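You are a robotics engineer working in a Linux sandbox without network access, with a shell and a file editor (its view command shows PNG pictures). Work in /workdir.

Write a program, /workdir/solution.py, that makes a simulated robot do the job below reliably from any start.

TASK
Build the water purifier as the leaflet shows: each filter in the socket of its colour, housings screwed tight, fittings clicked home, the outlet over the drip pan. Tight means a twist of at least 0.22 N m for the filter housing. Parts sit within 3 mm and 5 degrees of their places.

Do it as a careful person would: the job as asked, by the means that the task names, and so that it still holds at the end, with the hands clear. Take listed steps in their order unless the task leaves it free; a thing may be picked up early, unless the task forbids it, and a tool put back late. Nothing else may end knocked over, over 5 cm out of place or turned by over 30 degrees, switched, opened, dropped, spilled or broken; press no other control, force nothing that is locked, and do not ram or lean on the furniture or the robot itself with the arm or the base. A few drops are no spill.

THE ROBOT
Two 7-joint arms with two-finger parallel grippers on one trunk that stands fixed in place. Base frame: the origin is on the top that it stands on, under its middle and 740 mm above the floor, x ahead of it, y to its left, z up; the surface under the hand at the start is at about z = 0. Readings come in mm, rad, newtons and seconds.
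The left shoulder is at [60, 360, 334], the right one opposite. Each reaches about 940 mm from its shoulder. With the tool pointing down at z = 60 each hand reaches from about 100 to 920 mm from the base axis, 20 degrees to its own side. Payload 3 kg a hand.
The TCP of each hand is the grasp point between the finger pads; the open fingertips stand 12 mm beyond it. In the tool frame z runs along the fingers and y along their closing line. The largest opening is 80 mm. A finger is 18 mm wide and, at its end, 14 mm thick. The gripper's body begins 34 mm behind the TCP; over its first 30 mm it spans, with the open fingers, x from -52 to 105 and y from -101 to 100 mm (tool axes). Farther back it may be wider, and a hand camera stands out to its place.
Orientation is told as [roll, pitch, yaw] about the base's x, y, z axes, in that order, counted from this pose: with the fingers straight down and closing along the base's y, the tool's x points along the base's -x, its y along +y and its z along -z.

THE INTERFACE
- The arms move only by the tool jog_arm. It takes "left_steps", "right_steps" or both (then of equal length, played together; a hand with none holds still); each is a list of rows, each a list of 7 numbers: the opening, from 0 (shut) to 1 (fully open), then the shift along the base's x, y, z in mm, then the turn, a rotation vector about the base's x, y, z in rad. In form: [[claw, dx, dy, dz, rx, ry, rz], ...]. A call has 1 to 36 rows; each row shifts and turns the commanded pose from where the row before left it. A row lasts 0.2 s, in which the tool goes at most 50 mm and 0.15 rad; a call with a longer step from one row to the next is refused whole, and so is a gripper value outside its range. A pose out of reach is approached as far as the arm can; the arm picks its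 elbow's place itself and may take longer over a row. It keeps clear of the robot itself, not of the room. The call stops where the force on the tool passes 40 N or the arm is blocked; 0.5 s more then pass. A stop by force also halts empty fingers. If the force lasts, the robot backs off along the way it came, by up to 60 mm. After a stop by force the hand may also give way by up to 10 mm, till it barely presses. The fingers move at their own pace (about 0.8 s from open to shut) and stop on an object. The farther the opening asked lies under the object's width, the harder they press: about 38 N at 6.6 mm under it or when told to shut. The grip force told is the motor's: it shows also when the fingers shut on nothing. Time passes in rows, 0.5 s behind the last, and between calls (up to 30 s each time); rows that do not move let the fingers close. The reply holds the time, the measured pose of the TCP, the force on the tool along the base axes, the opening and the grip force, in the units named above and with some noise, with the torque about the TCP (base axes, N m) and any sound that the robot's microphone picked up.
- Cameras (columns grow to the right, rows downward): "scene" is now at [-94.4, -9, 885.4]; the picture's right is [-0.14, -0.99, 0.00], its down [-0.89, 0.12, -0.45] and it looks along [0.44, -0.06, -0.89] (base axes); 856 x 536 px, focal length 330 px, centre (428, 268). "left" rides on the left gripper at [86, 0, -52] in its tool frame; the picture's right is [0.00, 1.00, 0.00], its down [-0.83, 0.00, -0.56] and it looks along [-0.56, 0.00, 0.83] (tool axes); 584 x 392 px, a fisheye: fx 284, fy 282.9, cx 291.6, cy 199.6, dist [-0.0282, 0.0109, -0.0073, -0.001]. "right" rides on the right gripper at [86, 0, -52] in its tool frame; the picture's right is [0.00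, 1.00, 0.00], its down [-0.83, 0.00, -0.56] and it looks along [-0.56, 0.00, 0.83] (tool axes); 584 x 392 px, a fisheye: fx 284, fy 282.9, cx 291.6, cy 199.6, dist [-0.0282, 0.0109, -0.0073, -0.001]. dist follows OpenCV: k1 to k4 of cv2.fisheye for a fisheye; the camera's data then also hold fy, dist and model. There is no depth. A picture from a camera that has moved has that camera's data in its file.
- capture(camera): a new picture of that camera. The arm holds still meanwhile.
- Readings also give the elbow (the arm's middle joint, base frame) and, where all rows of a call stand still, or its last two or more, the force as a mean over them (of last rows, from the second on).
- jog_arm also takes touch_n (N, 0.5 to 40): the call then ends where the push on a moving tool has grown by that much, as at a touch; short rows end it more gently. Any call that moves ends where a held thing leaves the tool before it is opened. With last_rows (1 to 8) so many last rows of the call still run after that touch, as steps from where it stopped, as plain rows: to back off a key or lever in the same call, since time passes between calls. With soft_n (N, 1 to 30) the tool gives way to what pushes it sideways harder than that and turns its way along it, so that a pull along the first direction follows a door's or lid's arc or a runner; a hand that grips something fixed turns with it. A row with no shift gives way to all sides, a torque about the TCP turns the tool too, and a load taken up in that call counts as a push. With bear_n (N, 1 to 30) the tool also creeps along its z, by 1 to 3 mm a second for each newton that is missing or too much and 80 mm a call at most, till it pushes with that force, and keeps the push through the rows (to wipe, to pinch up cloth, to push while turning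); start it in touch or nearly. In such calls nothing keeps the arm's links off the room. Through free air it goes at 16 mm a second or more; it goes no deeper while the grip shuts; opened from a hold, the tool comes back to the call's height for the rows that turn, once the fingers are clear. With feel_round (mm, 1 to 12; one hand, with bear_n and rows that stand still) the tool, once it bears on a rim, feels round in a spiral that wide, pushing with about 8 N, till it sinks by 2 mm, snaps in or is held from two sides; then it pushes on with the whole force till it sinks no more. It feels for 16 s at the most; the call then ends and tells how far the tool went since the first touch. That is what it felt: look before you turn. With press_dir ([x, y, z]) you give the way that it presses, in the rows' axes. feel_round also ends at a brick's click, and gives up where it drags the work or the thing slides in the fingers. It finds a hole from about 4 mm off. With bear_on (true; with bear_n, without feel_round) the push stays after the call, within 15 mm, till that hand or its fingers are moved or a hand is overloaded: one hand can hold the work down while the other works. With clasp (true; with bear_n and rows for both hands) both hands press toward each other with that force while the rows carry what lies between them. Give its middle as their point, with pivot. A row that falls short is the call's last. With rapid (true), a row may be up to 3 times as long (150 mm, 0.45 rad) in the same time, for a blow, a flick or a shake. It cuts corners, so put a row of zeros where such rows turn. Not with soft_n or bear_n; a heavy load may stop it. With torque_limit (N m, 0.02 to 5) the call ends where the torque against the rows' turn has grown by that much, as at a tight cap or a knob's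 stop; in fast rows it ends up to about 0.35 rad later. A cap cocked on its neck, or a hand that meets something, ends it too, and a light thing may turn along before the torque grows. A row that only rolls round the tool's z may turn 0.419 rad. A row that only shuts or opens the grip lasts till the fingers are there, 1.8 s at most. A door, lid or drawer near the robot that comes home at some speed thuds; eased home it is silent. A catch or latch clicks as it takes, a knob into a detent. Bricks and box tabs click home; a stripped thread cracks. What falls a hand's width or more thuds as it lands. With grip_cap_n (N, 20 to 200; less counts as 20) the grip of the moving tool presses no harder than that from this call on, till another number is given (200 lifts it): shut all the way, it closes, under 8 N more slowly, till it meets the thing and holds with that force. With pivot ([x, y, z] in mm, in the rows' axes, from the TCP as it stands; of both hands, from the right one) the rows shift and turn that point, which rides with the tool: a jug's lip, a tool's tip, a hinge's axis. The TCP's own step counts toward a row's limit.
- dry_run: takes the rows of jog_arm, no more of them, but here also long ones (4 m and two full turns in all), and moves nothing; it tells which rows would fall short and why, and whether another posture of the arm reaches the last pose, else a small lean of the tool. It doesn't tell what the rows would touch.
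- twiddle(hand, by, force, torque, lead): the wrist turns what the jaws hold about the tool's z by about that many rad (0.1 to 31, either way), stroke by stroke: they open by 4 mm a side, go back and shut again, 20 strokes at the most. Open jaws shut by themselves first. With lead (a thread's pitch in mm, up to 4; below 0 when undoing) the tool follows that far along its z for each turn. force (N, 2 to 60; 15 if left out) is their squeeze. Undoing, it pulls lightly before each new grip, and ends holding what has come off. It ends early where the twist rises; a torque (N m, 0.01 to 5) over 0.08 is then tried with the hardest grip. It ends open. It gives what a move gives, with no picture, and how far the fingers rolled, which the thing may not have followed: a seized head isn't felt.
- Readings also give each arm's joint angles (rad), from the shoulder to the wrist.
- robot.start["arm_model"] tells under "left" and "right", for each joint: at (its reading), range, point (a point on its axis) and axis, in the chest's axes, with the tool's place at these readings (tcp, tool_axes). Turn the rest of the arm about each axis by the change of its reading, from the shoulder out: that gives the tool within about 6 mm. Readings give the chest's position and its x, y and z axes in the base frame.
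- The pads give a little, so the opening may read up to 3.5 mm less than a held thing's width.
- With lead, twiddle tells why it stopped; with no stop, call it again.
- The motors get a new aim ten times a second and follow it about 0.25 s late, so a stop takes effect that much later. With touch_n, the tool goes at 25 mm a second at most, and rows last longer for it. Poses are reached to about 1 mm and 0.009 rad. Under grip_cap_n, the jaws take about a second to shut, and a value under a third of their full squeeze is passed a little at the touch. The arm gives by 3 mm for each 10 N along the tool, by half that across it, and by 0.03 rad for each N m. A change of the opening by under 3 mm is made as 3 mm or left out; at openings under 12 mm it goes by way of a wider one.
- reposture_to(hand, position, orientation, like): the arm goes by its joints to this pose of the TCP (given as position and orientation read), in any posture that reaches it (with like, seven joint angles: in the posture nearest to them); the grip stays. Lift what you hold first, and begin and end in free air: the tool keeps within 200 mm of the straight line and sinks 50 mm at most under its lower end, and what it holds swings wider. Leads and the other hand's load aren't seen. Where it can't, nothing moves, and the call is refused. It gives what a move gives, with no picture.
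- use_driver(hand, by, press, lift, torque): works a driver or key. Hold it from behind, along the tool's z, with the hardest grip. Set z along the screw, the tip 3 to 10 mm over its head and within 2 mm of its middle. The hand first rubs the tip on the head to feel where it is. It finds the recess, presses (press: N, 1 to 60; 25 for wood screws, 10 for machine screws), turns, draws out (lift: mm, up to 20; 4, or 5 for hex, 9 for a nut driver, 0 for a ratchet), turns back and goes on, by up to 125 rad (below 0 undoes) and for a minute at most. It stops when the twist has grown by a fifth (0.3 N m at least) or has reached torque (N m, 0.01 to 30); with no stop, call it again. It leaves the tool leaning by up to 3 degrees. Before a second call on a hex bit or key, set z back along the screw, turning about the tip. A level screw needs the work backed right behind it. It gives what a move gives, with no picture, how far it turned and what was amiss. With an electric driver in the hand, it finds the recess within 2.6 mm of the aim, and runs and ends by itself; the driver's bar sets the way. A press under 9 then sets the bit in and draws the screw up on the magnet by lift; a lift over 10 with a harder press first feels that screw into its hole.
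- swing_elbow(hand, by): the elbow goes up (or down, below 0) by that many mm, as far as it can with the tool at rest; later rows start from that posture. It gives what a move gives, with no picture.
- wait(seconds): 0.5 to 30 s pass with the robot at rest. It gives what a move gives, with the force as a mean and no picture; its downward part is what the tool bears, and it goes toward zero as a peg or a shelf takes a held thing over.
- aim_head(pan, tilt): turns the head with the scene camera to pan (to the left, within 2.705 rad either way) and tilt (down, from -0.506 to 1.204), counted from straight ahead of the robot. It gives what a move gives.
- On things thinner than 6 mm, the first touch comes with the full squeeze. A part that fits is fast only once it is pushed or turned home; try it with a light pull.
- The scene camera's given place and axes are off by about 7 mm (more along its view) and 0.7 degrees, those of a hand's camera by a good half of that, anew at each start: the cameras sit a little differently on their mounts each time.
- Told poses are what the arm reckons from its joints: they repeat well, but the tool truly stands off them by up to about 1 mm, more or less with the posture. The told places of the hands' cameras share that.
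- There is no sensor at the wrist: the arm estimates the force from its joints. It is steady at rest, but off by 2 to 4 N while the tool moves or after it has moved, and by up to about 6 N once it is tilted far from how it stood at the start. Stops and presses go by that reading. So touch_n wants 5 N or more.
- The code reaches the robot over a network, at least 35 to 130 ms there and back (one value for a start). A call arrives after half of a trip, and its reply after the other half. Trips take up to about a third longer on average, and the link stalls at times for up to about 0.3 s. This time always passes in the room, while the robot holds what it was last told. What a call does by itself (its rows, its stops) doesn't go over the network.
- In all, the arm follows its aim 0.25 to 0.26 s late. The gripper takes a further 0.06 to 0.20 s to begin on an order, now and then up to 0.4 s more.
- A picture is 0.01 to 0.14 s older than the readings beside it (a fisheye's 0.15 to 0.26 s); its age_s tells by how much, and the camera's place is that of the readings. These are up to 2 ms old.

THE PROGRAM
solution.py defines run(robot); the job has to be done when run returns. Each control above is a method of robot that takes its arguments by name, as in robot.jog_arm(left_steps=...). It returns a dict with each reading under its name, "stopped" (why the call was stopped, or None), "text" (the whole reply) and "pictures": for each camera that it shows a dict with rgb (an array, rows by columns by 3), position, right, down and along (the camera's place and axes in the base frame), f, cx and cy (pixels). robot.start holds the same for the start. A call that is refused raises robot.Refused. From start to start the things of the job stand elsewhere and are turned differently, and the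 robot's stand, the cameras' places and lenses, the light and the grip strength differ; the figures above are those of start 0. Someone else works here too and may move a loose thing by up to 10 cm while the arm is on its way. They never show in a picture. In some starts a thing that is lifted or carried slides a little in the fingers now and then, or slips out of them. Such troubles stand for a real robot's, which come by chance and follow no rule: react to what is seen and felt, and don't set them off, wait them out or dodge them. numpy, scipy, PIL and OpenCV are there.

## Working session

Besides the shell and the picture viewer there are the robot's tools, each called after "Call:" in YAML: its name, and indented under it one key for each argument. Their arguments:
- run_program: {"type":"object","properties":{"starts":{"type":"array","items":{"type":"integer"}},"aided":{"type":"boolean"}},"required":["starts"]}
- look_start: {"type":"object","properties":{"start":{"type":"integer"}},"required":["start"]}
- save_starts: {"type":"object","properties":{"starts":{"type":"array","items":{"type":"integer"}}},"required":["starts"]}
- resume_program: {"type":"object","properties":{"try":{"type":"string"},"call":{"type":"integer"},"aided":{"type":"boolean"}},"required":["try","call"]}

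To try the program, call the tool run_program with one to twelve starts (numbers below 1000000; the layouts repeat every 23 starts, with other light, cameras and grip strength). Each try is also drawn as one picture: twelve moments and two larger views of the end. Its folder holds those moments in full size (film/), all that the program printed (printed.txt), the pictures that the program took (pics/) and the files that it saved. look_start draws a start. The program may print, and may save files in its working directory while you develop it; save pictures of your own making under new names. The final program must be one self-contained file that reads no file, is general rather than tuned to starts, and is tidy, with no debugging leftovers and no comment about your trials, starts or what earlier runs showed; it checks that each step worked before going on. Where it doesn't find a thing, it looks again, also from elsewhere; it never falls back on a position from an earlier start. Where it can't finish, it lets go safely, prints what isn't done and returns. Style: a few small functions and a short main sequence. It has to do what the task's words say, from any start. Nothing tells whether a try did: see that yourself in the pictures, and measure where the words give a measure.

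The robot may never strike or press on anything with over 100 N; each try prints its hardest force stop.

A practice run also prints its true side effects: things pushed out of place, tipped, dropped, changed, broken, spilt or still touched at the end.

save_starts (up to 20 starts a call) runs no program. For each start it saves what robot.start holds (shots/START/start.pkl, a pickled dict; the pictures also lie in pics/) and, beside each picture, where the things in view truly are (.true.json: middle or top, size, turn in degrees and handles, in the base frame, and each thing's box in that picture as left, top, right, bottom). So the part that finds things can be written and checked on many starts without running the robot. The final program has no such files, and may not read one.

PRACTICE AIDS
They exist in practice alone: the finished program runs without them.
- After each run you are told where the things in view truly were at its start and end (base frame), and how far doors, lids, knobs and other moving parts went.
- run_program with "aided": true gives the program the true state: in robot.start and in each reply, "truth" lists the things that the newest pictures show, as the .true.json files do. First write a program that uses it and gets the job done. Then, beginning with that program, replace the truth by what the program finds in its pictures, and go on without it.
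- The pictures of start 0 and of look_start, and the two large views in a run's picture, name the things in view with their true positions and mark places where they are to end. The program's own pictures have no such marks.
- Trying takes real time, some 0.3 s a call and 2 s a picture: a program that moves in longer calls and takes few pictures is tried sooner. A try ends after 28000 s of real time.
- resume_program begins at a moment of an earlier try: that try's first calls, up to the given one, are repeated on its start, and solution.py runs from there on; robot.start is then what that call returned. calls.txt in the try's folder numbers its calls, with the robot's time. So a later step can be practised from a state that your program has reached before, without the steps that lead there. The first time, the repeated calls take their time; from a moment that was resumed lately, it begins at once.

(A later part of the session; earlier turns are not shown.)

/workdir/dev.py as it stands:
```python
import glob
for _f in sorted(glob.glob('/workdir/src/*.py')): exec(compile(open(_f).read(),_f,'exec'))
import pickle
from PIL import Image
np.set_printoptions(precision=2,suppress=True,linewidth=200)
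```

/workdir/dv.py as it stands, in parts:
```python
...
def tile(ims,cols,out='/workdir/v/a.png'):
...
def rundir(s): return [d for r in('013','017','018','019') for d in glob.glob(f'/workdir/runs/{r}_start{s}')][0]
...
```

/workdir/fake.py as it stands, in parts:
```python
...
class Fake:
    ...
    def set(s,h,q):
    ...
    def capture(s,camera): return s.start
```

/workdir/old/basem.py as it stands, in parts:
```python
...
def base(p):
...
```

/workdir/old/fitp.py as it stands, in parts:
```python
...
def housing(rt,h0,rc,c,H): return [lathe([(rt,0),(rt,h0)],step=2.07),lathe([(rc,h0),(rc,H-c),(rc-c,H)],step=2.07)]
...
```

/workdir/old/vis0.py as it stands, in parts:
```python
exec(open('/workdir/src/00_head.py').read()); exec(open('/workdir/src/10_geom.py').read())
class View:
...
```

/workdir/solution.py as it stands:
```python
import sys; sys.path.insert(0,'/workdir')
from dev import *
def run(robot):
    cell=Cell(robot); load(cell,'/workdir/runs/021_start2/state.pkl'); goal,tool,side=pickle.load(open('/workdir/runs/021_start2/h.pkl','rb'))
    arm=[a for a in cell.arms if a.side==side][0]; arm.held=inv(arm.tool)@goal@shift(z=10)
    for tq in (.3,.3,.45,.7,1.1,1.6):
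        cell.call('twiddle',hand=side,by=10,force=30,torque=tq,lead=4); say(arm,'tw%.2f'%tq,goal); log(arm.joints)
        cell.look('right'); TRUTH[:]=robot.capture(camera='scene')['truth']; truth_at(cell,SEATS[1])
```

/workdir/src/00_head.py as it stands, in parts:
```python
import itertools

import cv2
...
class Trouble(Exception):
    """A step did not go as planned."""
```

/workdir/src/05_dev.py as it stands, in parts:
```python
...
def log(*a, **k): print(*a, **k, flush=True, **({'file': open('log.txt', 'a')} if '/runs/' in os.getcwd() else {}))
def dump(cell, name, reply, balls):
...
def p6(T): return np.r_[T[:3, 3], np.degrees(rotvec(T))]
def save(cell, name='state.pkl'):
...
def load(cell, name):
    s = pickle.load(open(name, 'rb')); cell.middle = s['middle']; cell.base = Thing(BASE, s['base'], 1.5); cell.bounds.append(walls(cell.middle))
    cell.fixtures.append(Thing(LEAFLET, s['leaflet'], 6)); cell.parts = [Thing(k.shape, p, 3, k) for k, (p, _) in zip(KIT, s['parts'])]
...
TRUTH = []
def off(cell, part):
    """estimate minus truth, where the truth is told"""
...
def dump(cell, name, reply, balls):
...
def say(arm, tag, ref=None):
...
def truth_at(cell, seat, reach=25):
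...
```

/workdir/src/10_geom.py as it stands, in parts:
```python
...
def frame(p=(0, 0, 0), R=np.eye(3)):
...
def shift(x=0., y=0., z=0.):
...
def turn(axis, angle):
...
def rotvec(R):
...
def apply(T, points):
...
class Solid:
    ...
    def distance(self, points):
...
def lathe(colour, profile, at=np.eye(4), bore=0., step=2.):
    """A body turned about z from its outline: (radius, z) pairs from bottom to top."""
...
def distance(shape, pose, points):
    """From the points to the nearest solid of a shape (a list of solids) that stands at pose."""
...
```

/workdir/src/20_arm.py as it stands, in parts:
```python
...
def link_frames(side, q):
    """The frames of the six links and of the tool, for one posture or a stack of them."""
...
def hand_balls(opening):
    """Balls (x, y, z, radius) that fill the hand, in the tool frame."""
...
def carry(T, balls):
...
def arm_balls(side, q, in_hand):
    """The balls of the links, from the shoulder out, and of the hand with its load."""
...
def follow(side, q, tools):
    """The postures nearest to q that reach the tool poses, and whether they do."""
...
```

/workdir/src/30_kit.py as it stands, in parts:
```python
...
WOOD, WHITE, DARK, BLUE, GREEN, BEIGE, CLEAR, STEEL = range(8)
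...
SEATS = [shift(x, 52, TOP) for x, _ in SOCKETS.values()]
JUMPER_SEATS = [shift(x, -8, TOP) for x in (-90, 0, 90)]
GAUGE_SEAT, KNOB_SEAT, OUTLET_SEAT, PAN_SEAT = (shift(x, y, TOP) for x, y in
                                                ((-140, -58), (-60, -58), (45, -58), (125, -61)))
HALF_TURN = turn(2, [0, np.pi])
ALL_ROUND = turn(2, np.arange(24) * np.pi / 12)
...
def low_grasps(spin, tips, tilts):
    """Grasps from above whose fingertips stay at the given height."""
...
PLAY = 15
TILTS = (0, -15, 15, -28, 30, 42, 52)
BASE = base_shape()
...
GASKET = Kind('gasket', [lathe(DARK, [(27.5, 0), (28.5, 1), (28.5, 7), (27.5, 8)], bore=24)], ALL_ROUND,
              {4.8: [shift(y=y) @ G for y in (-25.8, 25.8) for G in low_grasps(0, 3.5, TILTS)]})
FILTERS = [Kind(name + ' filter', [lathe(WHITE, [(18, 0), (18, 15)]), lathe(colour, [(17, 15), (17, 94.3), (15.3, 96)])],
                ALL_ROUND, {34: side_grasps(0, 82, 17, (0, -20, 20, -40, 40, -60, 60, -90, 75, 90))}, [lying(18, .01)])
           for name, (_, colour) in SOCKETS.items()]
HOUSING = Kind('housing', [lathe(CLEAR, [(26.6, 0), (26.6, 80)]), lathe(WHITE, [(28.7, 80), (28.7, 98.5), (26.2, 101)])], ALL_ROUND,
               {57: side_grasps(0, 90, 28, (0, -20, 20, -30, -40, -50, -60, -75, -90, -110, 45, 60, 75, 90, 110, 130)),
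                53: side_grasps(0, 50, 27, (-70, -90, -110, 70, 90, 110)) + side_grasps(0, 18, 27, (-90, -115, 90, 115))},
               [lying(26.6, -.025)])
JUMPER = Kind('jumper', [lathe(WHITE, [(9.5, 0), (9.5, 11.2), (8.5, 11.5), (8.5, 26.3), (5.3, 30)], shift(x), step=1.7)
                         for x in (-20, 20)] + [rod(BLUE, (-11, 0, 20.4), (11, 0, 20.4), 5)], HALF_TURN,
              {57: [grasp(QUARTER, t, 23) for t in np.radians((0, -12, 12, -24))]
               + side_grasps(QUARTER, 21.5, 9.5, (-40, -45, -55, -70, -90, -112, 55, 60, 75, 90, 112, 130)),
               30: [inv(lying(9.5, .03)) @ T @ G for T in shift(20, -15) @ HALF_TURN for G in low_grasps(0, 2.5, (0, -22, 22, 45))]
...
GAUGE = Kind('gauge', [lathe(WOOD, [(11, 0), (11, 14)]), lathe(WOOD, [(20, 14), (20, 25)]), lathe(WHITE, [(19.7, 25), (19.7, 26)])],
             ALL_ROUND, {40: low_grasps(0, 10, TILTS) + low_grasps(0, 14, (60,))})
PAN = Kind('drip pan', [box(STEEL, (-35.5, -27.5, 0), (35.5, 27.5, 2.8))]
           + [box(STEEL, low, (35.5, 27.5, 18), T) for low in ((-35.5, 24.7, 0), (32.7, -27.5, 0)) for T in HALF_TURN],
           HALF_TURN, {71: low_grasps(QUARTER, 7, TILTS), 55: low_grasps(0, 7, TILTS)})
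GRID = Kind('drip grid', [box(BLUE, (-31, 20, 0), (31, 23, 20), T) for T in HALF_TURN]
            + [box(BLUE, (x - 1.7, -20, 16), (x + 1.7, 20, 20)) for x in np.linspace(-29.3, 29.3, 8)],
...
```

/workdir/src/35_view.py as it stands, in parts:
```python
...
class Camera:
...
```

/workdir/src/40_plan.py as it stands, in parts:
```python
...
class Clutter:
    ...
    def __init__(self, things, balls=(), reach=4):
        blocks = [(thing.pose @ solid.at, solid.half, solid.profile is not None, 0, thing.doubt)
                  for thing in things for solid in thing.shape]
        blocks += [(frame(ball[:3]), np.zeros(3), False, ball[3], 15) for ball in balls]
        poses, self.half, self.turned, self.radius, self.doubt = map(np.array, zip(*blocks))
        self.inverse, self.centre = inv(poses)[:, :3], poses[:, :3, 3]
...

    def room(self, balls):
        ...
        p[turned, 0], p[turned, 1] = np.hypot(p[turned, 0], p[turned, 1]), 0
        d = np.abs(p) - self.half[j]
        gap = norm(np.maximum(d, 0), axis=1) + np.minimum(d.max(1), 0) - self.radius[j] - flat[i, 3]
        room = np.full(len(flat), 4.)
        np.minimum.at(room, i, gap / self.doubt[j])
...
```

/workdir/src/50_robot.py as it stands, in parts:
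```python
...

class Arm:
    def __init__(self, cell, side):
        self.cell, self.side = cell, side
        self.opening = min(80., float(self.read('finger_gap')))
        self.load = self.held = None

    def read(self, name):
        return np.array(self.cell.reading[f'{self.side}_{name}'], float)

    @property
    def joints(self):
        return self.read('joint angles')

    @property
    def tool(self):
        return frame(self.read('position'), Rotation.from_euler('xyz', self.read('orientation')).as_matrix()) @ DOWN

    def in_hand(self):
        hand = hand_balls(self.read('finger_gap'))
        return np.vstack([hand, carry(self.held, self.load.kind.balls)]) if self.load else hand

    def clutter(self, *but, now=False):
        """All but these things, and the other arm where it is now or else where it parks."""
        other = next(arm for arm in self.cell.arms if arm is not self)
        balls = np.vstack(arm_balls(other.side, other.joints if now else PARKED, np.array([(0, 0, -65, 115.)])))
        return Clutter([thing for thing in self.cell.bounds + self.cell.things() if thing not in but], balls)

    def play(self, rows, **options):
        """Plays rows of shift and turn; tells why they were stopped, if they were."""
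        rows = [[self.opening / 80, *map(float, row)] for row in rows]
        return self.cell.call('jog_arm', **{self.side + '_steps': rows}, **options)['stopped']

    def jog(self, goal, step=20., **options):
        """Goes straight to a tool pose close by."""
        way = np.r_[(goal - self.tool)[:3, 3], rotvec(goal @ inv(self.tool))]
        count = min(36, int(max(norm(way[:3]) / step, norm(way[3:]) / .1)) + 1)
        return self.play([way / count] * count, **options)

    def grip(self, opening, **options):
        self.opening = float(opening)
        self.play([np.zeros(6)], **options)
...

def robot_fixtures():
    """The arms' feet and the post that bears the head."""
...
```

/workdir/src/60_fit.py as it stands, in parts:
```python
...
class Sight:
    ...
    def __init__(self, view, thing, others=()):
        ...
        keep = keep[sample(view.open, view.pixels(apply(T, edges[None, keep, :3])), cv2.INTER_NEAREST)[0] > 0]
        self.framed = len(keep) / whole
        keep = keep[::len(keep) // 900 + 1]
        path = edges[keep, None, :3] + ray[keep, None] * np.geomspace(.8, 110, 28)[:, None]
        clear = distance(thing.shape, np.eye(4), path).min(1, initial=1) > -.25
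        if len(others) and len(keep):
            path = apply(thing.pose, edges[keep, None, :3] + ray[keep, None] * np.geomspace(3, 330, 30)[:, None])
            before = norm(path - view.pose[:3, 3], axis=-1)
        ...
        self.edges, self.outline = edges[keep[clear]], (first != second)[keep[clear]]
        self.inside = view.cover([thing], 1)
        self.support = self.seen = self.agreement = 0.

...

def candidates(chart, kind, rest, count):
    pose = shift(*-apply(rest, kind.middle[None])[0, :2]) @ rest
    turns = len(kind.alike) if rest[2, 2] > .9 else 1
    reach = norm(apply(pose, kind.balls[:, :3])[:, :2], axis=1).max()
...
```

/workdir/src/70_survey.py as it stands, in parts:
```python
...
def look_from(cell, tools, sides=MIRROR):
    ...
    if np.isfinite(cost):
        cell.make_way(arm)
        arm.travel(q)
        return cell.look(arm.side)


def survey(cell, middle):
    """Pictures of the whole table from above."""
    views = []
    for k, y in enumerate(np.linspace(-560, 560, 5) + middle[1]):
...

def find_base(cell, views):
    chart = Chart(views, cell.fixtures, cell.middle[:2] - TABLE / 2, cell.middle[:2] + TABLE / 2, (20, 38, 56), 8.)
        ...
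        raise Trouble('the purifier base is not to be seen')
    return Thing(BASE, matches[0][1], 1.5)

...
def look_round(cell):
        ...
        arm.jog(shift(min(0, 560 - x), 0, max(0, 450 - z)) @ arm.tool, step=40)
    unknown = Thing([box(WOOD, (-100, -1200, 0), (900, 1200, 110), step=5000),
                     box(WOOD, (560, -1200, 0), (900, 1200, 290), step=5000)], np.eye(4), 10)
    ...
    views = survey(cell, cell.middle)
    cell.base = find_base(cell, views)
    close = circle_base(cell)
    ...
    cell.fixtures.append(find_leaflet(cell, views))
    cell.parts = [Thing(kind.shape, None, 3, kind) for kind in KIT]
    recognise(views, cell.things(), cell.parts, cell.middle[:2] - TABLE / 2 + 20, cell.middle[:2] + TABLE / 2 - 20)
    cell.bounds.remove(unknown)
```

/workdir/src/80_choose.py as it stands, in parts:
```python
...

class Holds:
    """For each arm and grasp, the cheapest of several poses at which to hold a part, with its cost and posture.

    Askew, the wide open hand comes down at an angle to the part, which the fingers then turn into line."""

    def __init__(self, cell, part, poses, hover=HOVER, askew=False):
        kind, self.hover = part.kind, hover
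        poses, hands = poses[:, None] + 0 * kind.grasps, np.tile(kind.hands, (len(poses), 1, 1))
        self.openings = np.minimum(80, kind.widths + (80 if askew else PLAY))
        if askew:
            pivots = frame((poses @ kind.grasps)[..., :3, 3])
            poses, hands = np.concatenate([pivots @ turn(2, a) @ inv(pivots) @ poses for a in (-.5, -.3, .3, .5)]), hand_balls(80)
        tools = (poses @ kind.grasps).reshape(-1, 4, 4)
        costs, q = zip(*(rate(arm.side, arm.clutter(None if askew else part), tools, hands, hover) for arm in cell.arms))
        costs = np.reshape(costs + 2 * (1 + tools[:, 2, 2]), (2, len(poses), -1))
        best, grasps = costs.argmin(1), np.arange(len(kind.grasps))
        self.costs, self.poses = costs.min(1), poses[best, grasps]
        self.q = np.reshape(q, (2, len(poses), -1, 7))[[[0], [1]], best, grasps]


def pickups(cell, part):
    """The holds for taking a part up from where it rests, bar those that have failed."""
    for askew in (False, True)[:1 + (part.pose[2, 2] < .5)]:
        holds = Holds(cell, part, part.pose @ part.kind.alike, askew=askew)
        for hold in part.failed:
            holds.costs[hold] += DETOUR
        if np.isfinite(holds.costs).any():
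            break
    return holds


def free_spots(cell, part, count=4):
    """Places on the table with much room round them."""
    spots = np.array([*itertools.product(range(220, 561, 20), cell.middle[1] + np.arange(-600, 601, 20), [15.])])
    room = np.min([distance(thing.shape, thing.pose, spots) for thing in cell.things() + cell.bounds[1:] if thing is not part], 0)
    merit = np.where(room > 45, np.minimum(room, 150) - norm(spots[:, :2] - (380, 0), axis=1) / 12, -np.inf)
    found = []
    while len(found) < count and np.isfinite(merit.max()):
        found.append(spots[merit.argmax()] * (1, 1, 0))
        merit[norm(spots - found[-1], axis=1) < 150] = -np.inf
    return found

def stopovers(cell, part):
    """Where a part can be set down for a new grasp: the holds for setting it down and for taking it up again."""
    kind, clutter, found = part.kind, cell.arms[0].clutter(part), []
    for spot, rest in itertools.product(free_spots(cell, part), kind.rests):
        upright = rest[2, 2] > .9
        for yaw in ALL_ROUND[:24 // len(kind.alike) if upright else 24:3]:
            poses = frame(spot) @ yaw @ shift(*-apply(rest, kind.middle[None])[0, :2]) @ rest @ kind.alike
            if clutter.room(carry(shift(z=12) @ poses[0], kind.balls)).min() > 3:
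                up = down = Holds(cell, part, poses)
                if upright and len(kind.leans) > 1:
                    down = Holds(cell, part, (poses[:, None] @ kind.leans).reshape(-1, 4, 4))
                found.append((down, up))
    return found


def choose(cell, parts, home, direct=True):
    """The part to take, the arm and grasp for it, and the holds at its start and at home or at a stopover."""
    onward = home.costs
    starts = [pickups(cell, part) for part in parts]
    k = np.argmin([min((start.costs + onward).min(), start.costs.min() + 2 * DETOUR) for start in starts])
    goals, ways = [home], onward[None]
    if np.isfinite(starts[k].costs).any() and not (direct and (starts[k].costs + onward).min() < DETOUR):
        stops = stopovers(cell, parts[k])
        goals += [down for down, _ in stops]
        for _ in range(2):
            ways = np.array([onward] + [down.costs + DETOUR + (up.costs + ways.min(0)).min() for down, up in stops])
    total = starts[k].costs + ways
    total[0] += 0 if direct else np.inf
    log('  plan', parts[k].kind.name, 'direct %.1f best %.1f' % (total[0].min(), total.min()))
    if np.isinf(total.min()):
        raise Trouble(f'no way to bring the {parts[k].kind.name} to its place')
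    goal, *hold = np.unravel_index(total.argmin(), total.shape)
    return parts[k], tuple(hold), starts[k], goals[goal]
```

```bash
cd /workdir && python - <<'EOF'
p='src/30_kit.py'; s=open(p).read()
s=s.replace("TILTS = (0, -15, 15, -28, 30, 42, 52)","TILTS = (0, -12, 15, -22, 30, -29, 42, 52)")
s=s.replace("{40: low_grasps(0, 10, TILTS) + low_grasps(0, 14, (60,))})","{40: low_grasps(0, 10, TILTS) + [G @ shift(z=-6) for G in low_grasps(0, 12, (-35, 55))]})")
open(p,'w').write(s)

p='src/50_robot.py'; s=open(p).read()
a=s.index("class Arm:"); b=s.index("def robot_fixtures")
s=s[:a]+'''class Arm:
    """One arm; load is the part in its fingers, held that part's pose in the tool frame, hold its arm and grasp."""

    def __init__(self, cell, side):
        self.cell, self.side = cell, side
        self.opening = min(80., self.gap)
        self.load = self.held = self.hold = None

    def read(self, name):
        return np.array(self.cell.reading[f'{self.side}_{name}'], float)

    @property
    def gap(self):
        return float(self.read('finger_gap'))

    @property
    def joints(self):
        return self.read('joint angles')

    @property
    def tool(self):
        return frame(self.read('position'), Rotation.from_euler('xyz', self.read('orientation')).as_matrix()) @ DOWN

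    def in_hand(self):
        hand = hand_balls(self.gap)
        return np.vstack([hand, carry(self.held, self.load.kind.balls)]) if self.load else hand

    def clutter(self, things=None, now=False):
        """The things to keep clear of, with the other arm where it is now or else where it parks."""
        other = next(arm for arm in self.cell.arms if arm is not self)
        balls = np.vstack(arm_balls(other.side, other.joints if now else PARKED, np.array([(0, 0, -65, 115.)])))
        return Clutter(self.cell.bounds + (self.cell.things() if things is None else things), balls)

    def play(self, rows, **options):
        """Plays rows of shift and turn; tells why they were stopped, if they were."""
        rows = [[self.opening / 80, *map(float, row)] for row in rows]
        return self.cell.call('jog_arm', **{self.side + '_steps': rows}, **options)['stopped']

    def way_to(self, goal):
        return np.r_[(goal - self.tool)[:3, 3], rotvec(goal @ inv(self.tool))]

    def jog(self, goal, step=20., **options):
        """Goes straight toward a tool pose close by; tells why it was stopped, if it was."""
        way = self.way_to(goal)
        count = min(36, int(max(norm(way[:3]) / step, norm(way[3:]) / .1)) + 1)
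        return self.play([way / count] * count, **options)

    def go(self, goal, **options):
        """Goes straight to a tool pose close by, and makes sure that it got there."""
        stopped = self.jog(goal, **options)
        if stopped or norm(self.way_to(goal) * (1, 1, 1, 60, 60, 60)) > 4:
            raise Trouble(f'the {self.side} hand was hindered: {stopped or "it fell short"}')

    def grip(self, opening, **options):
        self.opening = float(opening)
        self.play([np.zeros(6)], **options)

    def press(self, force, rows=5, **options):
        self.play([np.zeros(6)] * rows, bear_n=force, press_dir=[0, 0, -1], **options)

    def swing(self, q, depth=0):
        """Goes straight by the joints to a posture, in pieces that the robot accepts."""
        start = self.joints
        path = link_frames(self.side, np.linspace(start, q, 9))[1]
        sag = min(path[0, 2, 3], path[-1, 2, 3]) - path[:, 2, 3].min()
        bulge = norm(path[:, :3, 3] - np.linspace(path[0, :3, 3], path[-1, :3, 3], 9), axis=1).max()
        if sag < 25 and bulge < 100:
            angles = Rotation.from_matrix((path[-1] @ DOWN)[:3, :3]).as_euler('xyz')
            try:
                stopped = self.cell.call('reposture_to', hand=self.side, position=path[-1, :3, 3].tolist(),
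                                         orientation=angles.tolist(), like=q.tolist())['stopped']
            except self.cell.robot.Refused as why:
                log('refused', depth, why, start, q)
            else:
                if stopped or np.abs(self.joints - q).max() > .25:
                    raise Trouble(f'the {self.side} arm was hindered: {stopped or "it took another posture"}')
                return
        if depth < 3:
            self.swing((start + q) / 2, depth + 1)
            self.swing(q, depth + 1)
        else:
            self.go(path[-1], touch_n=15)

    def travel(self, q):
        if np.abs(q - self.joints).max() > .01:
            for via in route(self.side, self.clutter(now=True), self.joints, q, self.in_hand()):
                self.swing(via)

    def reach(self, goal):
        """Goes through free air to a tool pose close by, keeping its posture."""
        q, reached = follow(self.side, self.joints, goal)
        if not reached:
            raise Trouble(f'the {self.side} arm cannot reach on from here')
        self.swing(q)


class Cell:
    """The robot and what is known of the things round it."""

    def __init__(self, robot):
        self.robot, self.reading, self.heard = robot, robot.start, ''
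        self.arms = [Arm(self, side) for side in MIRROR]
        self.cameras = {name: Camera() for name in (*MIRROR, 'scene')}
        self.bounds = [Thing([box(WOOD, (-1500, -1500, -50), (1500, 1500, 0), step=5000)], np.eye(4), 1.5),
                       Thing([box(DARK, (-190, -110, 800), (-50, 110, 1000), step=5000)], np.eye(4), 10),
                       *(Thing([lathe(WHITE, [(103, 0), (103, 200)])], shift(60, y), 2) for y in (-360, 360))]
        self.fixtures, self.parts = robot_fixtures(), [Thing(kind.shape, None, 3, kind) for kind in KIT]
        self.base, self.active = Thing(BASE, None, 1.5), self.arms[0]

    def call(self, name, **arguments):
        self.reading = getattr(self.robot, name)(**arguments)
        note(self, name, arguments)
        self.heard += ''.join(line for line in self.reading['text'].splitlines() if line.startswith('heard'))
        for arm in self.arms:
            if arm.load and arm.gap < max(1, arm.load.kind.widths[arm.hold[1]] - 6):
                part, arm.load, part.pose = arm.load, None, None
                raise Trouble(f'the {part.kind.name} slipped out of the fingers')
        return self.reading

    def look(self, name):
        self.call('wait', seconds=.5)
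        balls = np.vstack([np.vstack(arm_balls(arm.side, arm.joints, hand_balls(arm.gap))) for arm in self.arms])
        reply = self.robot.capture(camera=name)
        dump(self, name, reply, balls)
        return View(reply['pictures'][name], self.cameras[name], balls)

    def use(self, arm, q):
        """Takes an arm to a posture, with the other one out of its way."""
        for other in self.arms:
            if other is not arm:
                other.travel(PARKED)
        self.active = arm
        arm.travel(q)

    def things(self, *but):
        but += tuple(arm.load for arm in self.arms)
        return [thing for thing in [*self.fixtures, self.base, *self.parts] if thing.pose is not None and thing not in but]

    def loose(self, kind=None):
        return [part for part in self.parts if part.seat is None and kind in (None, part.kind)]

    def move_base(self, pose):
        self.base.pose = pose
        for part in self.parts:
            if part.seat is not None:
                part.pose = pose @ part.seat


'''+s[b:]
open(p,'w').write(s)

p='src/70_survey.py'; s=open(p).read()
s=s.replace("""        cell.make_way(arm)
        arm.travel(q)
""","""        cell.use(arm, q)
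""")
s=s.replace("    return Thing(BASE, matches[0][1], 1.5)","    cell.move_base(matches[0][1])")
s=s.replace("    cell.base = find_base(cell, views)","    find_base(cell, views)")
s=s.replace("    cell.parts = [Thing(kind.shape, None, 3, kind) for kind in KIT]\n","")
open(p,'w').write(s)

p='src/80_choose.py'; s=open(p).read()
a=s.index("class Holds"); b=s.index("def free_spots")
s=s[:a]+'''class Holds:
    """For each arm and grasp, the cheapest of several poses at which to hold a part, with its cost and posture.

    Askew, the wide open hand comes down at an angle to the part, which the fingers then turn into line."""

    def __init__(self, cell, kind, poses, things, hover=HOVER, askew=False):
        self.hover, self.openings = hover, np.minimum(80, kind.widths + (80 if askew else PLAY))
        poses, hands = poses[:, None] + 0 * kind.grasps, np.tile(kind.hands, (len(poses), 1, 1))
        if askew:
            pivots, hands = frame((poses @ kind.grasps)[..., :3, 3]), hand_balls(80)
            poses = np.concatenate([pivots @ turn(2, angle) @ inv(pivots) @ poses for angle in (-.5, -.3, .3, .5)])
        tools = (poses @ kind.grasps).reshape(-1, 4, 4)
        costs, q = zip(*(rate(arm.side, arm.clutter(things), tools, hands, hover) for arm in cell.arms))
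        costs = np.reshape(costs + 2 * (1 + tools[:, 2, 2]) + 3 * askew, (2, len(poses), -1))
        best, grasps = costs.argmin(1), np.arange(len(kind.grasps))
        self.costs, self.poses = costs.min(1), poses[best, grasps]
        self.q = np.reshape(q, (2, len(poses), -1, 7))[[[0], [1]], best, grasps]


def upright(pose):
    return pose[2, 2] > .9


def pickups(cell, part, extra=()):
    """The holds for taking a part up from where it rests; in a tight spot it tries more poses and a shorter way."""
    kind, things = part.kind, [*cell.things(part), Thing(part.shape, part.pose, 1), *extra]
    finer = turn(2, np.arange(72) * np.pi / 36) if len(kind.alike) > 2 else kind.alike
    for turns, hover, askew in ((kind.alike, HOVER, False), (finer, 45, False), (kind.alike, 45, not upright(part.pose))):
        holds = Holds(cell, kind, part.pose @ turns, things, hover, askew)
        for hold in part.failed:
            holds.costs[hold] += 3
        if holds.costs.min() < DETOUR:
            break
    return holds


def towers(cell):
    """The housings as they will stand on the base."""
    return [Thing(HOUSING.shape, cell.base.pose @ seat @ shift(z=8), 2) for seat in SEATS]


'''+s[b:]
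a=s.index("def stopovers")
s=s[:a]+'''def stopovers(cell, part):
    """Where a part can be set down for a new grasp: the holds for setting it down and for taking it up again."""
    kind, things, found = part.kind, cell.things(part) + towers(cell), []
    for spot, rest in itertools.product(free_spots(cell, part), kind.rests):
        for yaw in ALL_ROUND[:24 // len(kind.alike) if upright(rest) else 24:3]:
            poses = frame(spot) @ yaw @ centred(kind, rest) @ kind.alike
            if Clutter(things).room(carry(poses[0], kind.balls)).min() > 3.9:
                up = down = Holds(cell, kind, poses, things)
                if upright(rest) and len(kind.leans) > 1:
                    down = Holds(cell, kind, (poses[:, None] @ kind.leans).reshape(-1, 4, 4), things)
                down.costs += 0 if upright(rest) else 1
                found.append((down, up))
    return found


def choose(cell, part, start, home=None):
    """Given the costs of the holds at its start: the hold for a part, and the holds at home or at a stopover."""
    onward = home.costs if home else np.zeros_like(start)
    goals, ways = [home], onward[None]
    if np.isfinite(start).any() and not (home and (start + onward).min() < DETOUR):
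        stops = stopovers(cell, part)
        goals += [down for down, _ in stops]
        for _ in range(2):
            ways = np.array([onward] + [down.costs + DETOUR + (up.costs + ways.min(0)).min() for down, up in stops])
    total = start + ways
    total[0] += 0 if home else np.inf
    log('  plan', part.kind.name, 'direct %.1f best %.1f' % (total[0].min(), total.min()))
    if np.isinf(total.min()):
        raise Blocked(f'no way to move the {part.kind.name}', part)
    goal, *hold = np.unravel_index(total.argmin(), total.shape)
    return tuple(hold), goals[goal]
'''
s=s.replace("for thing in cell.things() + cell.bounds[1:] if thing is not part]","for thing in cell.things(part) + cell.bounds[1:]]")
open(p,'w').write(s)

p='src/60_fit.py'; s=open(p).read()
s=s.replace('''def candidates(chart, kind, rest, count):
    pose = shift(*-apply(rest, kind.middle[None])[0, :2]) @ rest
    turns = len(kind.alike) if rest[2, 2] > .9 else 1''','''def upright(pose):
    return pose[2, 2] > .9


def centred(kind, rest):
    return shift(*-apply(rest, kind.middle[None])[0, :2]) @ rest


def candidates(chart, kind, rest, count):
    pose, turns = centred(kind, rest), len(kind.alike) if upright(rest) else 1''')
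open(p,'w').write(s)
p='src/80_choose.py'; s=open(p).read()
s=s.replace('''def upright(pose):
    return pose[2, 2] > .9


''','')
open(p,'w').write(s)
p='src/00_head.py'; s=open(p).read()
s+='''

class Blocked(Trouble):
    """No hand can get at a part, or bring it on."""

    def __init__(self, why, part):
        super().__init__(why)
        self.part = part
'''
open(p,'w').write(s)

p='src/05_dev.py'; s=open(p).read()
s=s.replace("cell.base = Thing(BASE, s['base'], 1.5); cell.bounds","cell.base.pose = s['base']; cell.bounds")
s+='''def note(cell, name, arguments):
    r = cell.reading; lines = [l for l in r['text'].split('\\n') if l.startswith('heard')]
    if lines or r['stopped'] and 'as much as was asked' not in r['stopped']: log('    *', name, 't%.0f' % r['time'], (r['stopped'] or '')[:150], lines)
'''
open(p,'w').write(s)
EOF
cat > src/75_search.py <<'EOF'


# ---------------------------------------------------------------- looking again

WIDE = (8, 6, 4, 3, 2, 1.5, 1)


def look_at(cell, point, count=3):
    """Pictures of a place from several sides."""
    tools = viewpoints(point, 300, (0, .25, .5)).reshape(count, -1, 4, 4)
    return [view for view in (look_from(cell, group) for group in tools) if view]


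def has_left(cell, part, views):
    """Whether pictures that show a part's place well fail to show the part there."""
    sights = [Sight(view, part, cell.things(part)) for view in views]
    shown = [sight.view for sight in sights if sight.clear > .6]
    if not shown:
        return False
    guess = Thing(part.shape, part.pose, 0, part.kind)
    support = settle(guess, shown, cell.things(part), widths=(3, 2, 1.5, 1, 1))
    if support < .55: log('    left?', part.kind.name, part.middle, '%.2f' % support, [round(s.clear, 2) for s in sights], off(cell, part))
    return support < .35 or norm(guess.middle - part.middle) > 8


def search(cell, spot):
    """Finds the loose parts that have left their places: first round a spot, then all over the table."""
    low, high = cell.middle[:2] - TABLE / 2 + 20, cell.middle[:2] + TABLE / 2 - 20
    for reach in (190, 2000):
        with unknown_space(cell, [lathe(WOOD, [(min(reach, 140), 0), (min(reach, 140), 105)], frame(spot))]):
            views = look_at(cell, spot) if reach < 200 else survey(cell)
        for part in cell.loose():
            if part.pose is not None and norm(part.middle - spot) < reach and has_left(cell, part, views):
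                part.pose = None
        lost = [part for part in cell.parts if part.pose is None]
        if lost:
            recognise(views, cell.things(), lost, np.maximum(low, spot[:2] - reach), np.minimum(high, spot[:2] + reach))
        log('  search', reach, [(part.kind.name, None if part.pose is None else p6(part.pose).round()) for part in lost])
        if all(part.pose is not None for part in lost):
            return


def refind_base(cell):
    views = look_at(cell, cell.base.middle)
    find_base(cell, views)
    settle(cell.base, views, cell.things(), widths=(8, 6, 5, 4, 3, 2, 1.5, 1, 1))
    cell.move_base(cell.base.pose)
EOF
cat > src/85_handle.py <<'EOF'


# ---------------------------------------------------------------- handling parts

IN_HAND = (4, .3, 4, .004, .1, .03)


def hover_over(arm, tool, q, height):
    arm.cell.use(arm, follow(arm.side, q, shift(z=height) @ tool)[0])


def check_neighbours(cell, view, point, *but):
    for part in cell.loose():
        if part in cell.things(*but) and norm(part.middle - point) < 200 and has_left(cell, part, [view]):
            part.pose = None
            raise Trouble(f'the {part.kind.name} has been moved')


def sight_part(cell, part, view):
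    """Measures a part's pose anew from close by; tells how that differs from the pose that was planned for."""
    before, reverse = part.pose, frame(part.middle) @ HALF_TURN[1] @ frame(-part.middle)
    guesses = [Thing(part.shape, pose, 0, part.kind) for pose in [before] + [reverse @ before] * (not upright(before))]
    support = [settle(guess, [view], cell.things(part), widths=WIDE) - .08 * k for k, guess in enumerate(guesses)]
    part.pose = guesses[np.argmax(support)].pose
    log('  sight', part.kind.name, 'support', np.round(support, 2), (part.pose - before)[:3, 3], off(cell, part))
    if max(support) < .45:
        part.pose = None
    if part.pose is None or norm(part.pose[:3, 3] - before[:3, 3]) > 8:
        raise Trouble(f'the {part.kind.name} is not where it was')
    return part.pose @ inv(before)


def take(cell, part, hold, start):
    """Looks at a part from above, grips it and lifts it; returns the arm."""
    arm, kind = cell.arms[hold[0]], part.kind
    grasp, width = kind.grasps[hold[1]], kind.widths[hold[1]]
    log('  take', kind.name, arm.side, 't%.0f' % cell.reading['time'], 'grasp', hold[1], 'w', width, 'lean %.0f' % np.degrees(np.arccos(-(start.poses[hold] @ grasp)[2, 2])), 'hover', start.hover, 'open', start.openings[hold[1]])
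    part.failed.append(hold)
    arm.grip(start.openings[hold[1]])
    hover_over(arm, start.poses[hold] @ grasp, start.q[hold], start.hover)
    view = cell.look(arm.side)
    pose = sight_part(cell, part, view) @ start.poses[hold]
    check_neighbours(cell, view, part.middle, part)
    arm.reach(shift(z=min(start.hover, 15 + part.middle[2] * 2 - (pose @ grasp)[2, 3] + 12)) @ pose @ grasp)
    arm.go(pose @ grasp, touch_n=8)
    arm.grip(0, grip_cap_n=20 if kind is GASKET else 200)
    log('    gap', arm.gap, arm.read('finger_force'), p6(inv(pose @ grasp) @ arm.tool))
    if not max(width - 4, 1) < arm.gap < width + 2.5:
        raise Trouble(f'the fingers did not close on the {kind.name}')
    arm.load, arm.held, arm.hold = part, inv(arm.tool) @ pose, hold
    arm.jog(shift(z=start.hover) @ arm.tool, step=25)
    part.failed.clear()
    return arm


def watch_load(arm, view):
    """Measures how the load sits in the fingers, in case it has slid."""
    part = arm.load
    part.pose = arm.tool @ arm.held
    pick = off(arm.cell, part)
    support = settle(part, [view], [], IN_HAND, (10, 7, 5, 3, 2, 1.5, 1), arm.tool)
    change = inv(arm.tool) @ part.pose @ inv(arm.held)
    log('    held support %.2f' % support, p6(change), 'fit', off(arm.cell, part), 'pick', pick)


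def watch_base(cell, view, near):
    """Follows the base, which may slide, and fits its fittings round a point closely."""
    others, whole = cell.things(cell.base) + [arm.load for arm in cell.arms if arm.load], Thing(BASE, cell.base.pose, 0)
    support = settle(whole, [view], others, (6, 6, .15, .001, .001, .03), WIDE, frame(near))
    moved = apply(whole.pose @ inv(cell.base.pose), near[None])[0] - near
    close = Thing([solid for solid in BASE[1:] if norm((cell.base.pose @ solid.at)[:3, 3] - near) < 125], cell.base.pose, 0)
    fine = settle(close, [view], others, (1.5, 1.5, .5, .001, .001, .003), (4, 3, 2, 1.5, 1), frame(near))
    log('    base whole %.2f' % support, moved, '%.2f' % np.degrees(rotvec(whole.pose @ inv(cell.base.pose))[2]), 'close %.2f' % fine, apply(close.pose @ inv(cell.base.pose), near[None])[0] - near, base_off(cell, near))
    return close.pose


def withdraw(arm):
    """Takes the hand off its work by the way that leaves most room."""
    back, up = -arm.tool[:3, 2], np.array([0, 0, 1.])
    ways = np.array([60 * up, 45 * up + 25 * back, 20 * up + 50 * back, 60 * back])
    paths = frame(ways[:, None] * np.linspace(.1, 1, 10)[:, None]) @ arm.tool
    room = arm.clutter(now=True).room(carry(paths, hand_balls(arm.gap))).min(-1)
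    reached = follow(arm.side, np.tile(arm.joints, (len(ways), 1)), paths[:, -1])[1]
    arm.jog(paths[np.argmax(np.minimum(room, 1.5).sum(1) + 5 * reached + ways[:, 2] / 200), -1], step=15)


def let_go(arm, pose):
    """Opens the fingers, leaving the load at a pose, and withdraws."""
    part, arm.load, part.pose = arm.load, None, pose
    arm.grip(min(80, part.kind.widths[arm.hold[1]] + PLAY))
    withdraw(arm)


def lower(arm, goal, step=3):
    """Lowers the load toward a pose till it touches, and a little farther if it does not."""
    arm.jog(shift(z=-6) @ goal @ inv(arm.held), step=step, touch_n=6)


def set_down(arm, stop):
    """Sets the load down at a stopover and looks where it has come to rest."""
    cell, part, goal = arm.cell, arm.load, stop.poses[arm.hold]
    hover_over(arm, goal @ inv(arm.held), stop.q[arm.hold], stop.hover)
    arm.reach(shift(z=25) @ goal @ inv(arm.held))
    view = cell.look(arm.side)
    watch_load(arm, view)
    check_neighbours(cell, view, goal[:3, 3])
    lower(arm, goal)
    say(arm, 'down', goal)
    let_go(arm, frame(goal[:3, 3], rot(2, np.arctan2(goal[1, 0], goal[0, 0]))) if upright(goal) else goal)
    sight_part(cell, part, cell.look(arm.side))


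def shelve(cell, part):
    """Moves a part to a free spot."""
    start = pickups(cell, part)
    hold, stop = choose(cell, part, start.costs)
    set_down(take(cell, part, hold, start), stop)
EOF
cat > src/90_build.py <<'EOF'


# ---------------------------------------------------------------- building

TIGHT = .42


def height(arm, goal):
    return (arm.tool @ arm.held - goal)[2, 3]


def drop_on(arm, goal, slack):
    """Lowers a gasket round its socket till the fingertips meet the rim."""
    lower(arm, goal, 2)
    say(arm, 'touch', goal)


def slide_in(arm, goal, slack):
    """Lowers a part into its seat, and feels for the seat if the part stops on a rim."""
    lower(arm, goal)
    say(arm, 'touch', goal)
    arm.press(10)
    say(arm, 'bear', goal)
    if height(arm, goal) > slack:
        arm.press(10, feel_round=4)
        say(arm, 'feel', goal)
    if height(arm, goal) > slack + 2:
        raise Trouble(f'the {arm.load.kind.name} does not go into its seat')


def click_in(arm, goal, slack):
    """Pushes a fitting onto its pegs till it is heard to click."""
    arm.cell.heard = ''
    slide_in(arm, goal, slack)
    for push in (lambda: arm.press(22), lambda: arm.press(30), lambda: arm.press(30, feel_round=3),
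                 lambda: arm.jog(shift(z=-4) @ arm.tool, step=.5)):
        if 'snap' not in arm.cell.heard:
            push()
            say(arm, 'push', goal)
    if 'snap' not in arm.cell.heard:
        raise Trouble(f'the {arm.load.kind.name} does not click')


def screw_tight(cell, housing):
    """Grips a housing's cap from above and turns it down its thread till it is tight."""
    tools = cell.base.pose @ housing.seat @ shift(z=10) @ ALL_ROUND @ grasp(0, 0, 94)
    rated = [rate(arm.side, arm.clutter(cell.things(housing)), tools, hand_balls(72), 45) for arm in cell.arms]
    side = np.argmin([np.minimum(costs, 5).mean() + .2 * (arm is not cell.active) for arm, (costs, _) in zip(cell.arms, rated)])
    arm, (costs, q) = cell.arms[side], rated[side]
    k = np.argmin(costs + .5 * (q[:, 6] + .8) ** 2)
    log('  screw', arm.side, costs.round(1), q[k])
    arm.grip(72)
    hover_over(arm, tools[k], q[k], 45)
    arm.reach(shift(z=25) @ tools[k])
    arm.go(tools[k], touch_n=8)
    rolled, stopped = 0, None
    while rolled < 24 and not stopped:
        reply = cell.call('twiddle', hand=arm.side, by=10, force=30, torque=TIGHT, lead=4)
        rolled, stopped = rolled + float(re.search(r'fingers rolled: (\S+)', reply['text'])[1]), reply['stopped']
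        log('    rolled', rolled, 't%.0f' % reply['time'], (arm.tool - tools[k])[:3, 3], arm.joints)
    arm.opening = 72.
    arm.jog(shift(z=50) @ arm.tool)
    if rolled < 10 or 'twist' not in (stopped or ''):
        raise Trouble('the housing does not screw tight')


class Step:
    """A part's seat on the base and how it is put in. Counted up from the seat: entry is where the part meets the
    base, stop where the hand lets go of it, and slack how much higher it may seem to end."""

    def __init__(self, name, kind, seat, put_in, entry, stop=0., slack=5.):
        self.name, self.kind, self.seat, self.put_in = name, kind, seat, put_in
        self.entry, self.stop, self.slack = entry, stop, slack


def leaflet_steps(sockets):
    """The steps in the leaflet's order, given the seat of each filter."""
    return ([Step(f'gasket {k}', GASKET, seat, drop_on, 22, 20.5) for k, seat in enumerate(SEATS, 1)]
            + [Step(kind.name, kind, seat, slide_in, 22, slack=10) for kind, seat in zip(FILTERS, sockets)]
            + [Step(f'housing {k}', HOUSING, seat @ shift(z=8), slide_in, 88, 10, 2.5) for k, seat in enumerate(SEATS, 1)]
            + [Step(f'jumper {k}', JUMPER, seat, click_in, 9) for k, seat in enumerate(JUMPER_SEATS, 1)]
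            + [Step('gauge', GAUGE, GAUGE_SEAT, click_in, 9), Step('knob', KNOB, KNOB_SEAT, click_in, 9),
               Step('drip pan', PAN, PAN_SEAT, slide_in, 5, slack=2), Step('drip grid', GRID, PAN_SEAT @ shift(z=4), slide_in, 14, 3),
               Step('outlet', OUTLET, OUTLET_SEAT, click_in, 9)])


def make_room(cell, step):
    """Before a tall part goes in, moves the parts away that it would wall in."""
    for part in cell.loose() if step.kind in (*FILTERS, HOUSING) else ():
        if part.kind not in FILTERS and norm(part.middle - (cell.base.pose @ step.seat)[:3, 3]) < 220:
            if pickups(cell, part, towers(cell)).costs.min() > pickups(cell, part).costs.min() + 2.5:
                log('  walled in', part.kind.name, part.middle)
                shelve(cell, part)


def fetch(cell, step):
    """Brings a part over its seat, by way of stopovers where it needs a new grasp; returns the arm and the pose."""
    kind, parts = step.kind, [part for part in cell.loose(step.kind) if part.pose is not None]
    if not parts:
        raise Trouble(f'no {kind.name} is to be seen')
    for _ in range(4):
        seats = cell.base.pose @ step.seat @ shift(z=step.stop) @ kind.alike
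        home = Holds(cell, kind, seats, cell.things(*parts[:len(parts) == 1]), step.entry - step.stop + 45)
        part, start = min(((part, pickups(cell, part)) for part in parts),
                          key=lambda pair: min((pair[1].costs + home.costs).min(), pair[1].costs.min() + 2 * DETOUR))
        hold, goal = choose(cell, part, start.costs, home)
        arm, parts = take(cell, part, hold, start), [part]
        if goal is home:
            hover_over(arm, home.poses[hold] @ inv(arm.held), home.q[hold], home.hover)
            return arm, home.poses[hold]
        set_down(arm, goal)
    raise Trouble(f'no good grasp of the {kind.name}')


def confirm(cell, part, view):
    guess = Thing(part.shape, part.pose, 0, part.kind)
    support = settle(guess, [view], cell.things(part), (3, 3, 3, .05, .05, .05), (5, 4, 3, 2, 1.5, 1))
    log('    confirm %.2f' % support, p6(inv(part.pose) @ guess.pose), 'clear %.2f' % Sight(view, part, cell.things(part)).clear)
    truth_at(cell, part.seat, 12)


def install(cell, step):
    make_room(cell, step)
    arm, goal = fetch(cell, step)
    part, over = arm.load, shift(z=step.entry - step.stop)
    arm.reach(shift(z=12) @ over @ goal @ inv(arm.held))
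    view = cell.look(arm.side)
    watch_load(arm, view)
    goal = watch_base(cell, view, goal[:3, 3]) @ inv(cell.base.pose) @ goal
    arm.go(shift(z=5) @ over @ goal @ inv(arm.held))
    step.put_in(arm, goal, step.slack)
    part.seat, part.doubt = step.seat, 2
    let_go(arm, cell.base.pose @ step.seat @ shift(z=10 * (step.kind is HOUSING)))
    if step.kind is HOUSING:
        screw_tight(cell, part)
        part.pose = cell.base.pose @ step.seat
    confirm(cell, part, cell.look(cell.active.side))


def unblock(cell, part):
    """Moves the neighbour that is most in the way of a part."""
    def hindrance(other):
        pose, other.pose = other.pose, None
        cost, other.pose = pickups(cell, part).costs.min(), pose
        return cost
    near = [other for other in cell.loose() if other in cell.things(part) and norm(other.middle - part.middle) < 260]
    near = [other for other in near if np.isfinite(pickups(cell, other).costs).any()]
    if near:
        shelve(cell, min(near, key=lambda other: (hindrance(other), norm(other.middle - part.middle))))


def free_hand(arm):
    """Takes a hand off its work, and sets down what it holds."""
    if not arm.load:
        arm.grip(min(80, max(arm.opening, arm.gap + PLAY)))
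        return withdraw(arm)
    arm.jog(shift(z=max(30, 130 - (arm.tool @ arm.held)[2, 3] + 30 * (arm.load.kind is HOUSING))) @ arm.tool)
    start = np.full((2, len(arm.load.kind.grasps)), np.inf)
    start[arm.hold] = 0
    set_down(arm, choose(arm.cell, arm.load, start)[1])


def recover(cell, trouble):
    if isinstance(trouble, Blocked) and not cell.active.load:
        return unblock(cell, trouble.part)
    spot = cell.active.tool[:3, 3] * (1, 1, 0)
    free_hand(cell.active)
    search(cell, spot)


def carry_out(cell, step):
    """Does a step, and after trouble tries again; tells whether it is done."""
    trouble = None
    for _ in range(7):
        try:
            if trouble:
                recover(cell, trouble)
            log('STEP', step.name, 't%.0f' % cell.reading['time'])
            install(cell, step)
            save(cell)
            return True
        except Trouble as caught:
            trouble = caught
            log('!!', caught, 't%.0f' % cell.reading['time'])
            if any(part.seat is step.seat for part in cell.parts): return True
    print(f'The {step.name} is not in place: {trouble}.')
    return False


def build(cell, steps):
    for step in steps:
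        if not carry_out(cell, step):
            break
    for arm in cell.arms:
        arm.travel(PARKED)


def run(robot):
    cell = Cell(robot)
    look_round(cell)
    build(cell, leaflet_steps(SEATS))
EOF
python - <<'EOF'
p='/workdir/src/00_head.py'; s=open(p).read()
s=s.replace("import itertools\n","import contextlib\nimport itertools\nimport re\n"); open(p,'w').write(s)
p='/workdir/src/60_fit.py'; s=open(p).read()
s=s.replace("""        self.framed = len(keep) / whole
        keep = keep""","""        framed = len(keep) / whole
        keep = keep""")
s=s.replace("""        clear = distance(thing.shape, np.eye(4), path).min(1, initial=1) > -.25
""","""        clear = distance(thing.shape, np.eye(4), path).min(1, initial=1) > -.25
        bare = clear.sum()
""")
s=s.replace("""        self.inside = view.cover([thing], 1)
""","""        self.inside, self.clear = view.cover([thing], 1), framed * clear.sum() / max(bare, 1)
""")
open(p,'w').write(s)
p='/workdir/src/70_survey.py'; s=open(p).read()
s=s.replace('''def survey(cell, middle):
    """Pictures of the whole table from above."""
    views = []''','''@contextlib.contextmanager
def unknown_space(cell, shape):
    """Keeps the arms out of a space in which unseen things may stand."""
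    cell.bounds.append(thing := Thing(shape, np.eye(4), 10))
    try:
        yield
    finally:
        cell.bounds.remove(thing)


def survey(cell):
    """Pictures of the whole table from above."""
    views, middle = [], cell.middle''')
a=s.index("    unknown = Thing([box(WOOD, (-100")
s=s[:a]+'''    with unknown_space(cell, [box(WOOD, (-100, -1200, 0), (900, 1200, 110), step=5000),
                              box(WOOD, (560, -1200, 0), (900, 1200, 290), step=5000)]):
        for arm in cell.arms:
            arm.travel(PARKED)
        cell.call('aim_head', pan=0, tilt=1.15)
        cell.middle = find_table(cell.look('scene'))
        cell.bounds.append(walls(cell.middle))
        views = survey(cell)
        find_base(cell, views)
        close = circle_base(cell)
    calibrate(cell, close + nearest_views(views, cell.base.middle, 6))
    log('base', p6(cell.base.pose), [p6(cell.cameras[side].mount) for side in MIRROR])
    views += close
    cell.fixtures.append(find_leaflet(cell, views))
    recognise(views, cell.things(), cell.parts, cell.middle[:2] - TABLE / 2 + 20, cell.middle[:2] + TABLE / 2 - 20)
    save(cell, 'survey.pkl')
'''
open(p,'w').write(s)
p='/workdir/src/05_dev.py'; s=open(p).read()
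s+='''def base_off(cell, near):
    T = [t for t in TRUTH if 'base' in t['name']]
    return 'true ' + str((np.array(T[0]['centre'][:2]) - cell.base.pose[:2, 3]).round(1)) + ' %.1f' % ((T[0]['yaw'] - np.degrees(rotvec(cell.base.pose)[2]) + 90) % 180 - 90) if T else ''
'''
open(p,'w').write(s)
EOF
cat > t21.py <<'EOF'
# offline rehearsal with a kinematic stand-in: vision and contact stubbed out
from t23 import *
import fake
class F2(Fake):
    def __init__(s,n): super().__init__(n); s.r['text']=''; s.cell=None; s.calls=0
    def jog_arm(s,**k):
        r=super().jog_arm(**k); s.calls+=1
        for a in s.cell.arms:
            if s.r[a.side+'_finger_gap']==0: s.r[a.side+'_finger_gap']=s.width
        s.r['text']='heard: snap'; s.r['stopped']=None; return s.r
    def twiddle(s,**k): return dict(s.r,text='fingers rolled: 15.5',stopped='twist')
out=[]
def take2(cell,part,hold,start):
    cell.robot.width=part.kind.widths[hold[1]]
    out.append(' %s:%s%s%s%s(%.0f)'%(part.kind.name.split()[-1][:3],'RL'[hold[0]],desc(part.kind,hold[1]) if start.costs[hold]>3 or start.hover<90 else '','*'*int(start.openings.min()==80),'_'*(start.hover<90),start.costs[hold])); return _take(cell,part,hold,start)
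_take=dev.take; dev.take=take2
dev.sight_part=lambda *a:np.eye(4); dev.check_neighbours=dev.watch_load=dev.confirm=dev.say=dev.note=dev.save=dev.search=lambda *a:None
dev.watch_base=lambda cell,*a:cell.base.pose; Cell.look=lambda *a:None
dev.log=lambda *a,**k: out.append(' ['+str(a[1])+']') if a[0] in('!!','  walled in') else None
for st in map(int,sys.argv[1:]):
    r=F2(st); cell=r.cell=Cell(r); load(cell,rundir(st)+'/state.pkl'); t0=time.time(); out.clear()
    for a in cell.arms: cell.reading=r.set(a.side,PARKED)
    o=cell.parts[-1]
    if o.pose[2,2]<.5:
        rest=OUTLET.rests[1 if o.pose[2,1]>0 else 2]; R=o.pose[:3,:3]@rest[:3,:3].T; o.pose=frame(o.pose[:3,3]*(1,1,0),rot(2,np.arctan2(R[1,0],R[0,0])))@rest
    build(cell,leaflet_steps(SEATS))
    print(st,'%.0fs'%(time.time()-t0),''.join(out),flush=True)
EOF
export OMP_NUM_THREADS=1 OPENBLAS_NUM_THREADS=1; timeout 500 python t21.py 0 2>&1 | tail -20
```

```text
The gasket 1 is not in place: no way to move the gasket.
0 95s  [no way to move the gasket] jum:R(1) [no way to move the gasket] hou:R(1) [no way to move the gasket] hou:R(0) [no way to move the gasket] hou:R(0) [no way to move the gasket] hou:R(0) [no way to move the gasket] hou:R(0) [no way to move the gasket]
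```

```bash
cd /workdir && python - <<'EOF'
p='/workdir/src/40_plan.py'; s=open(p).read()
s=s.replace('''solid.profile is not None, 0, thing.doubt)''','''solid.profile is not None, solid.bore, 0, thing.doubt)''')
s=s.replace('''np.zeros(3), False, ball[3], 15)''','''np.zeros(3), False, 0, ball[3], 15)''')
s=s.replace('''poses, self.half, self.turned, self.radius''','''poses, self.half, self.turned, self.bore, self.radius''')
s=s.replace('''        d = np.abs(p) - self.half[j]
''','''        d = np.abs(p) - self.half[j]
        d[:, 0] = np.where(self.bore[j] > 0, np.maximum(d[:, 0], self.bore[j] - p[:, 0]), d[:, 0])
''')
open(p,'w').write(s)
EOF
export OMP_NUM_THREADS=1 OPENBLAS_NUM_THREADS=1; (timeout 560 python t21.py 0 1 2 3 4 5 6 7 8 9 10 11 > tmp/a.txt 2>&1 &  timeout 560 python t21.py 12 13 14 15 16 17 18 19 20 21 22 > tmp/b.txt 2>&1; wait); cat tmp/a.txt tmp/b.txt | sed -E 's/ [a-z]{3}:[RL]\([0-2]\)/./g' | cut -c1-600
```

```text
0 58s ........... hou:R57:-90/90(4). jum:R(3).... gau:L40:-35/32_(3).....
1 56s .. gas:L(3) gas:L4:52/18(3)............. [no free way for the right arm].......
2 57s ............ jum:R57:60/22(3).. jum:L30:-135/15(4).......
3 69s ........................
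4 81s ........... hou:L57:-40/90*_(4)...........
5 70s ... gas:L4:52/18(4)....... [no free way for the right arm] hou:L57:75/90(3) [no free way for the right arm].............
6 63s ........... hou:L57:75/90*_(6).... jum:R30:-135/15(4).......
7 58s ................... kno:L(3)....
12 57s ... gas:L(3)................... out:L9:70/55(3).
13 70s ... gas:L4:-22/18_(4)........ jum:L(3)............
14 52s ............. jum:L57:60/22(5).........
15 79s ..........................
16 72s ........... hou:R53:-115/18*_(4). jum:R(3)..........
17 69s .........................
18 57s ............. jum:L(3) jum:L(3)........
19 67s .... [drip pan].....................
```

```bash
cd /workdir && cp solution.py old/exp_twiddle.py && printf "import sys; sys.path.insert(0,'/workdir')\nfrom dev import *\n" > solution.py
```

```text
(no output)
```

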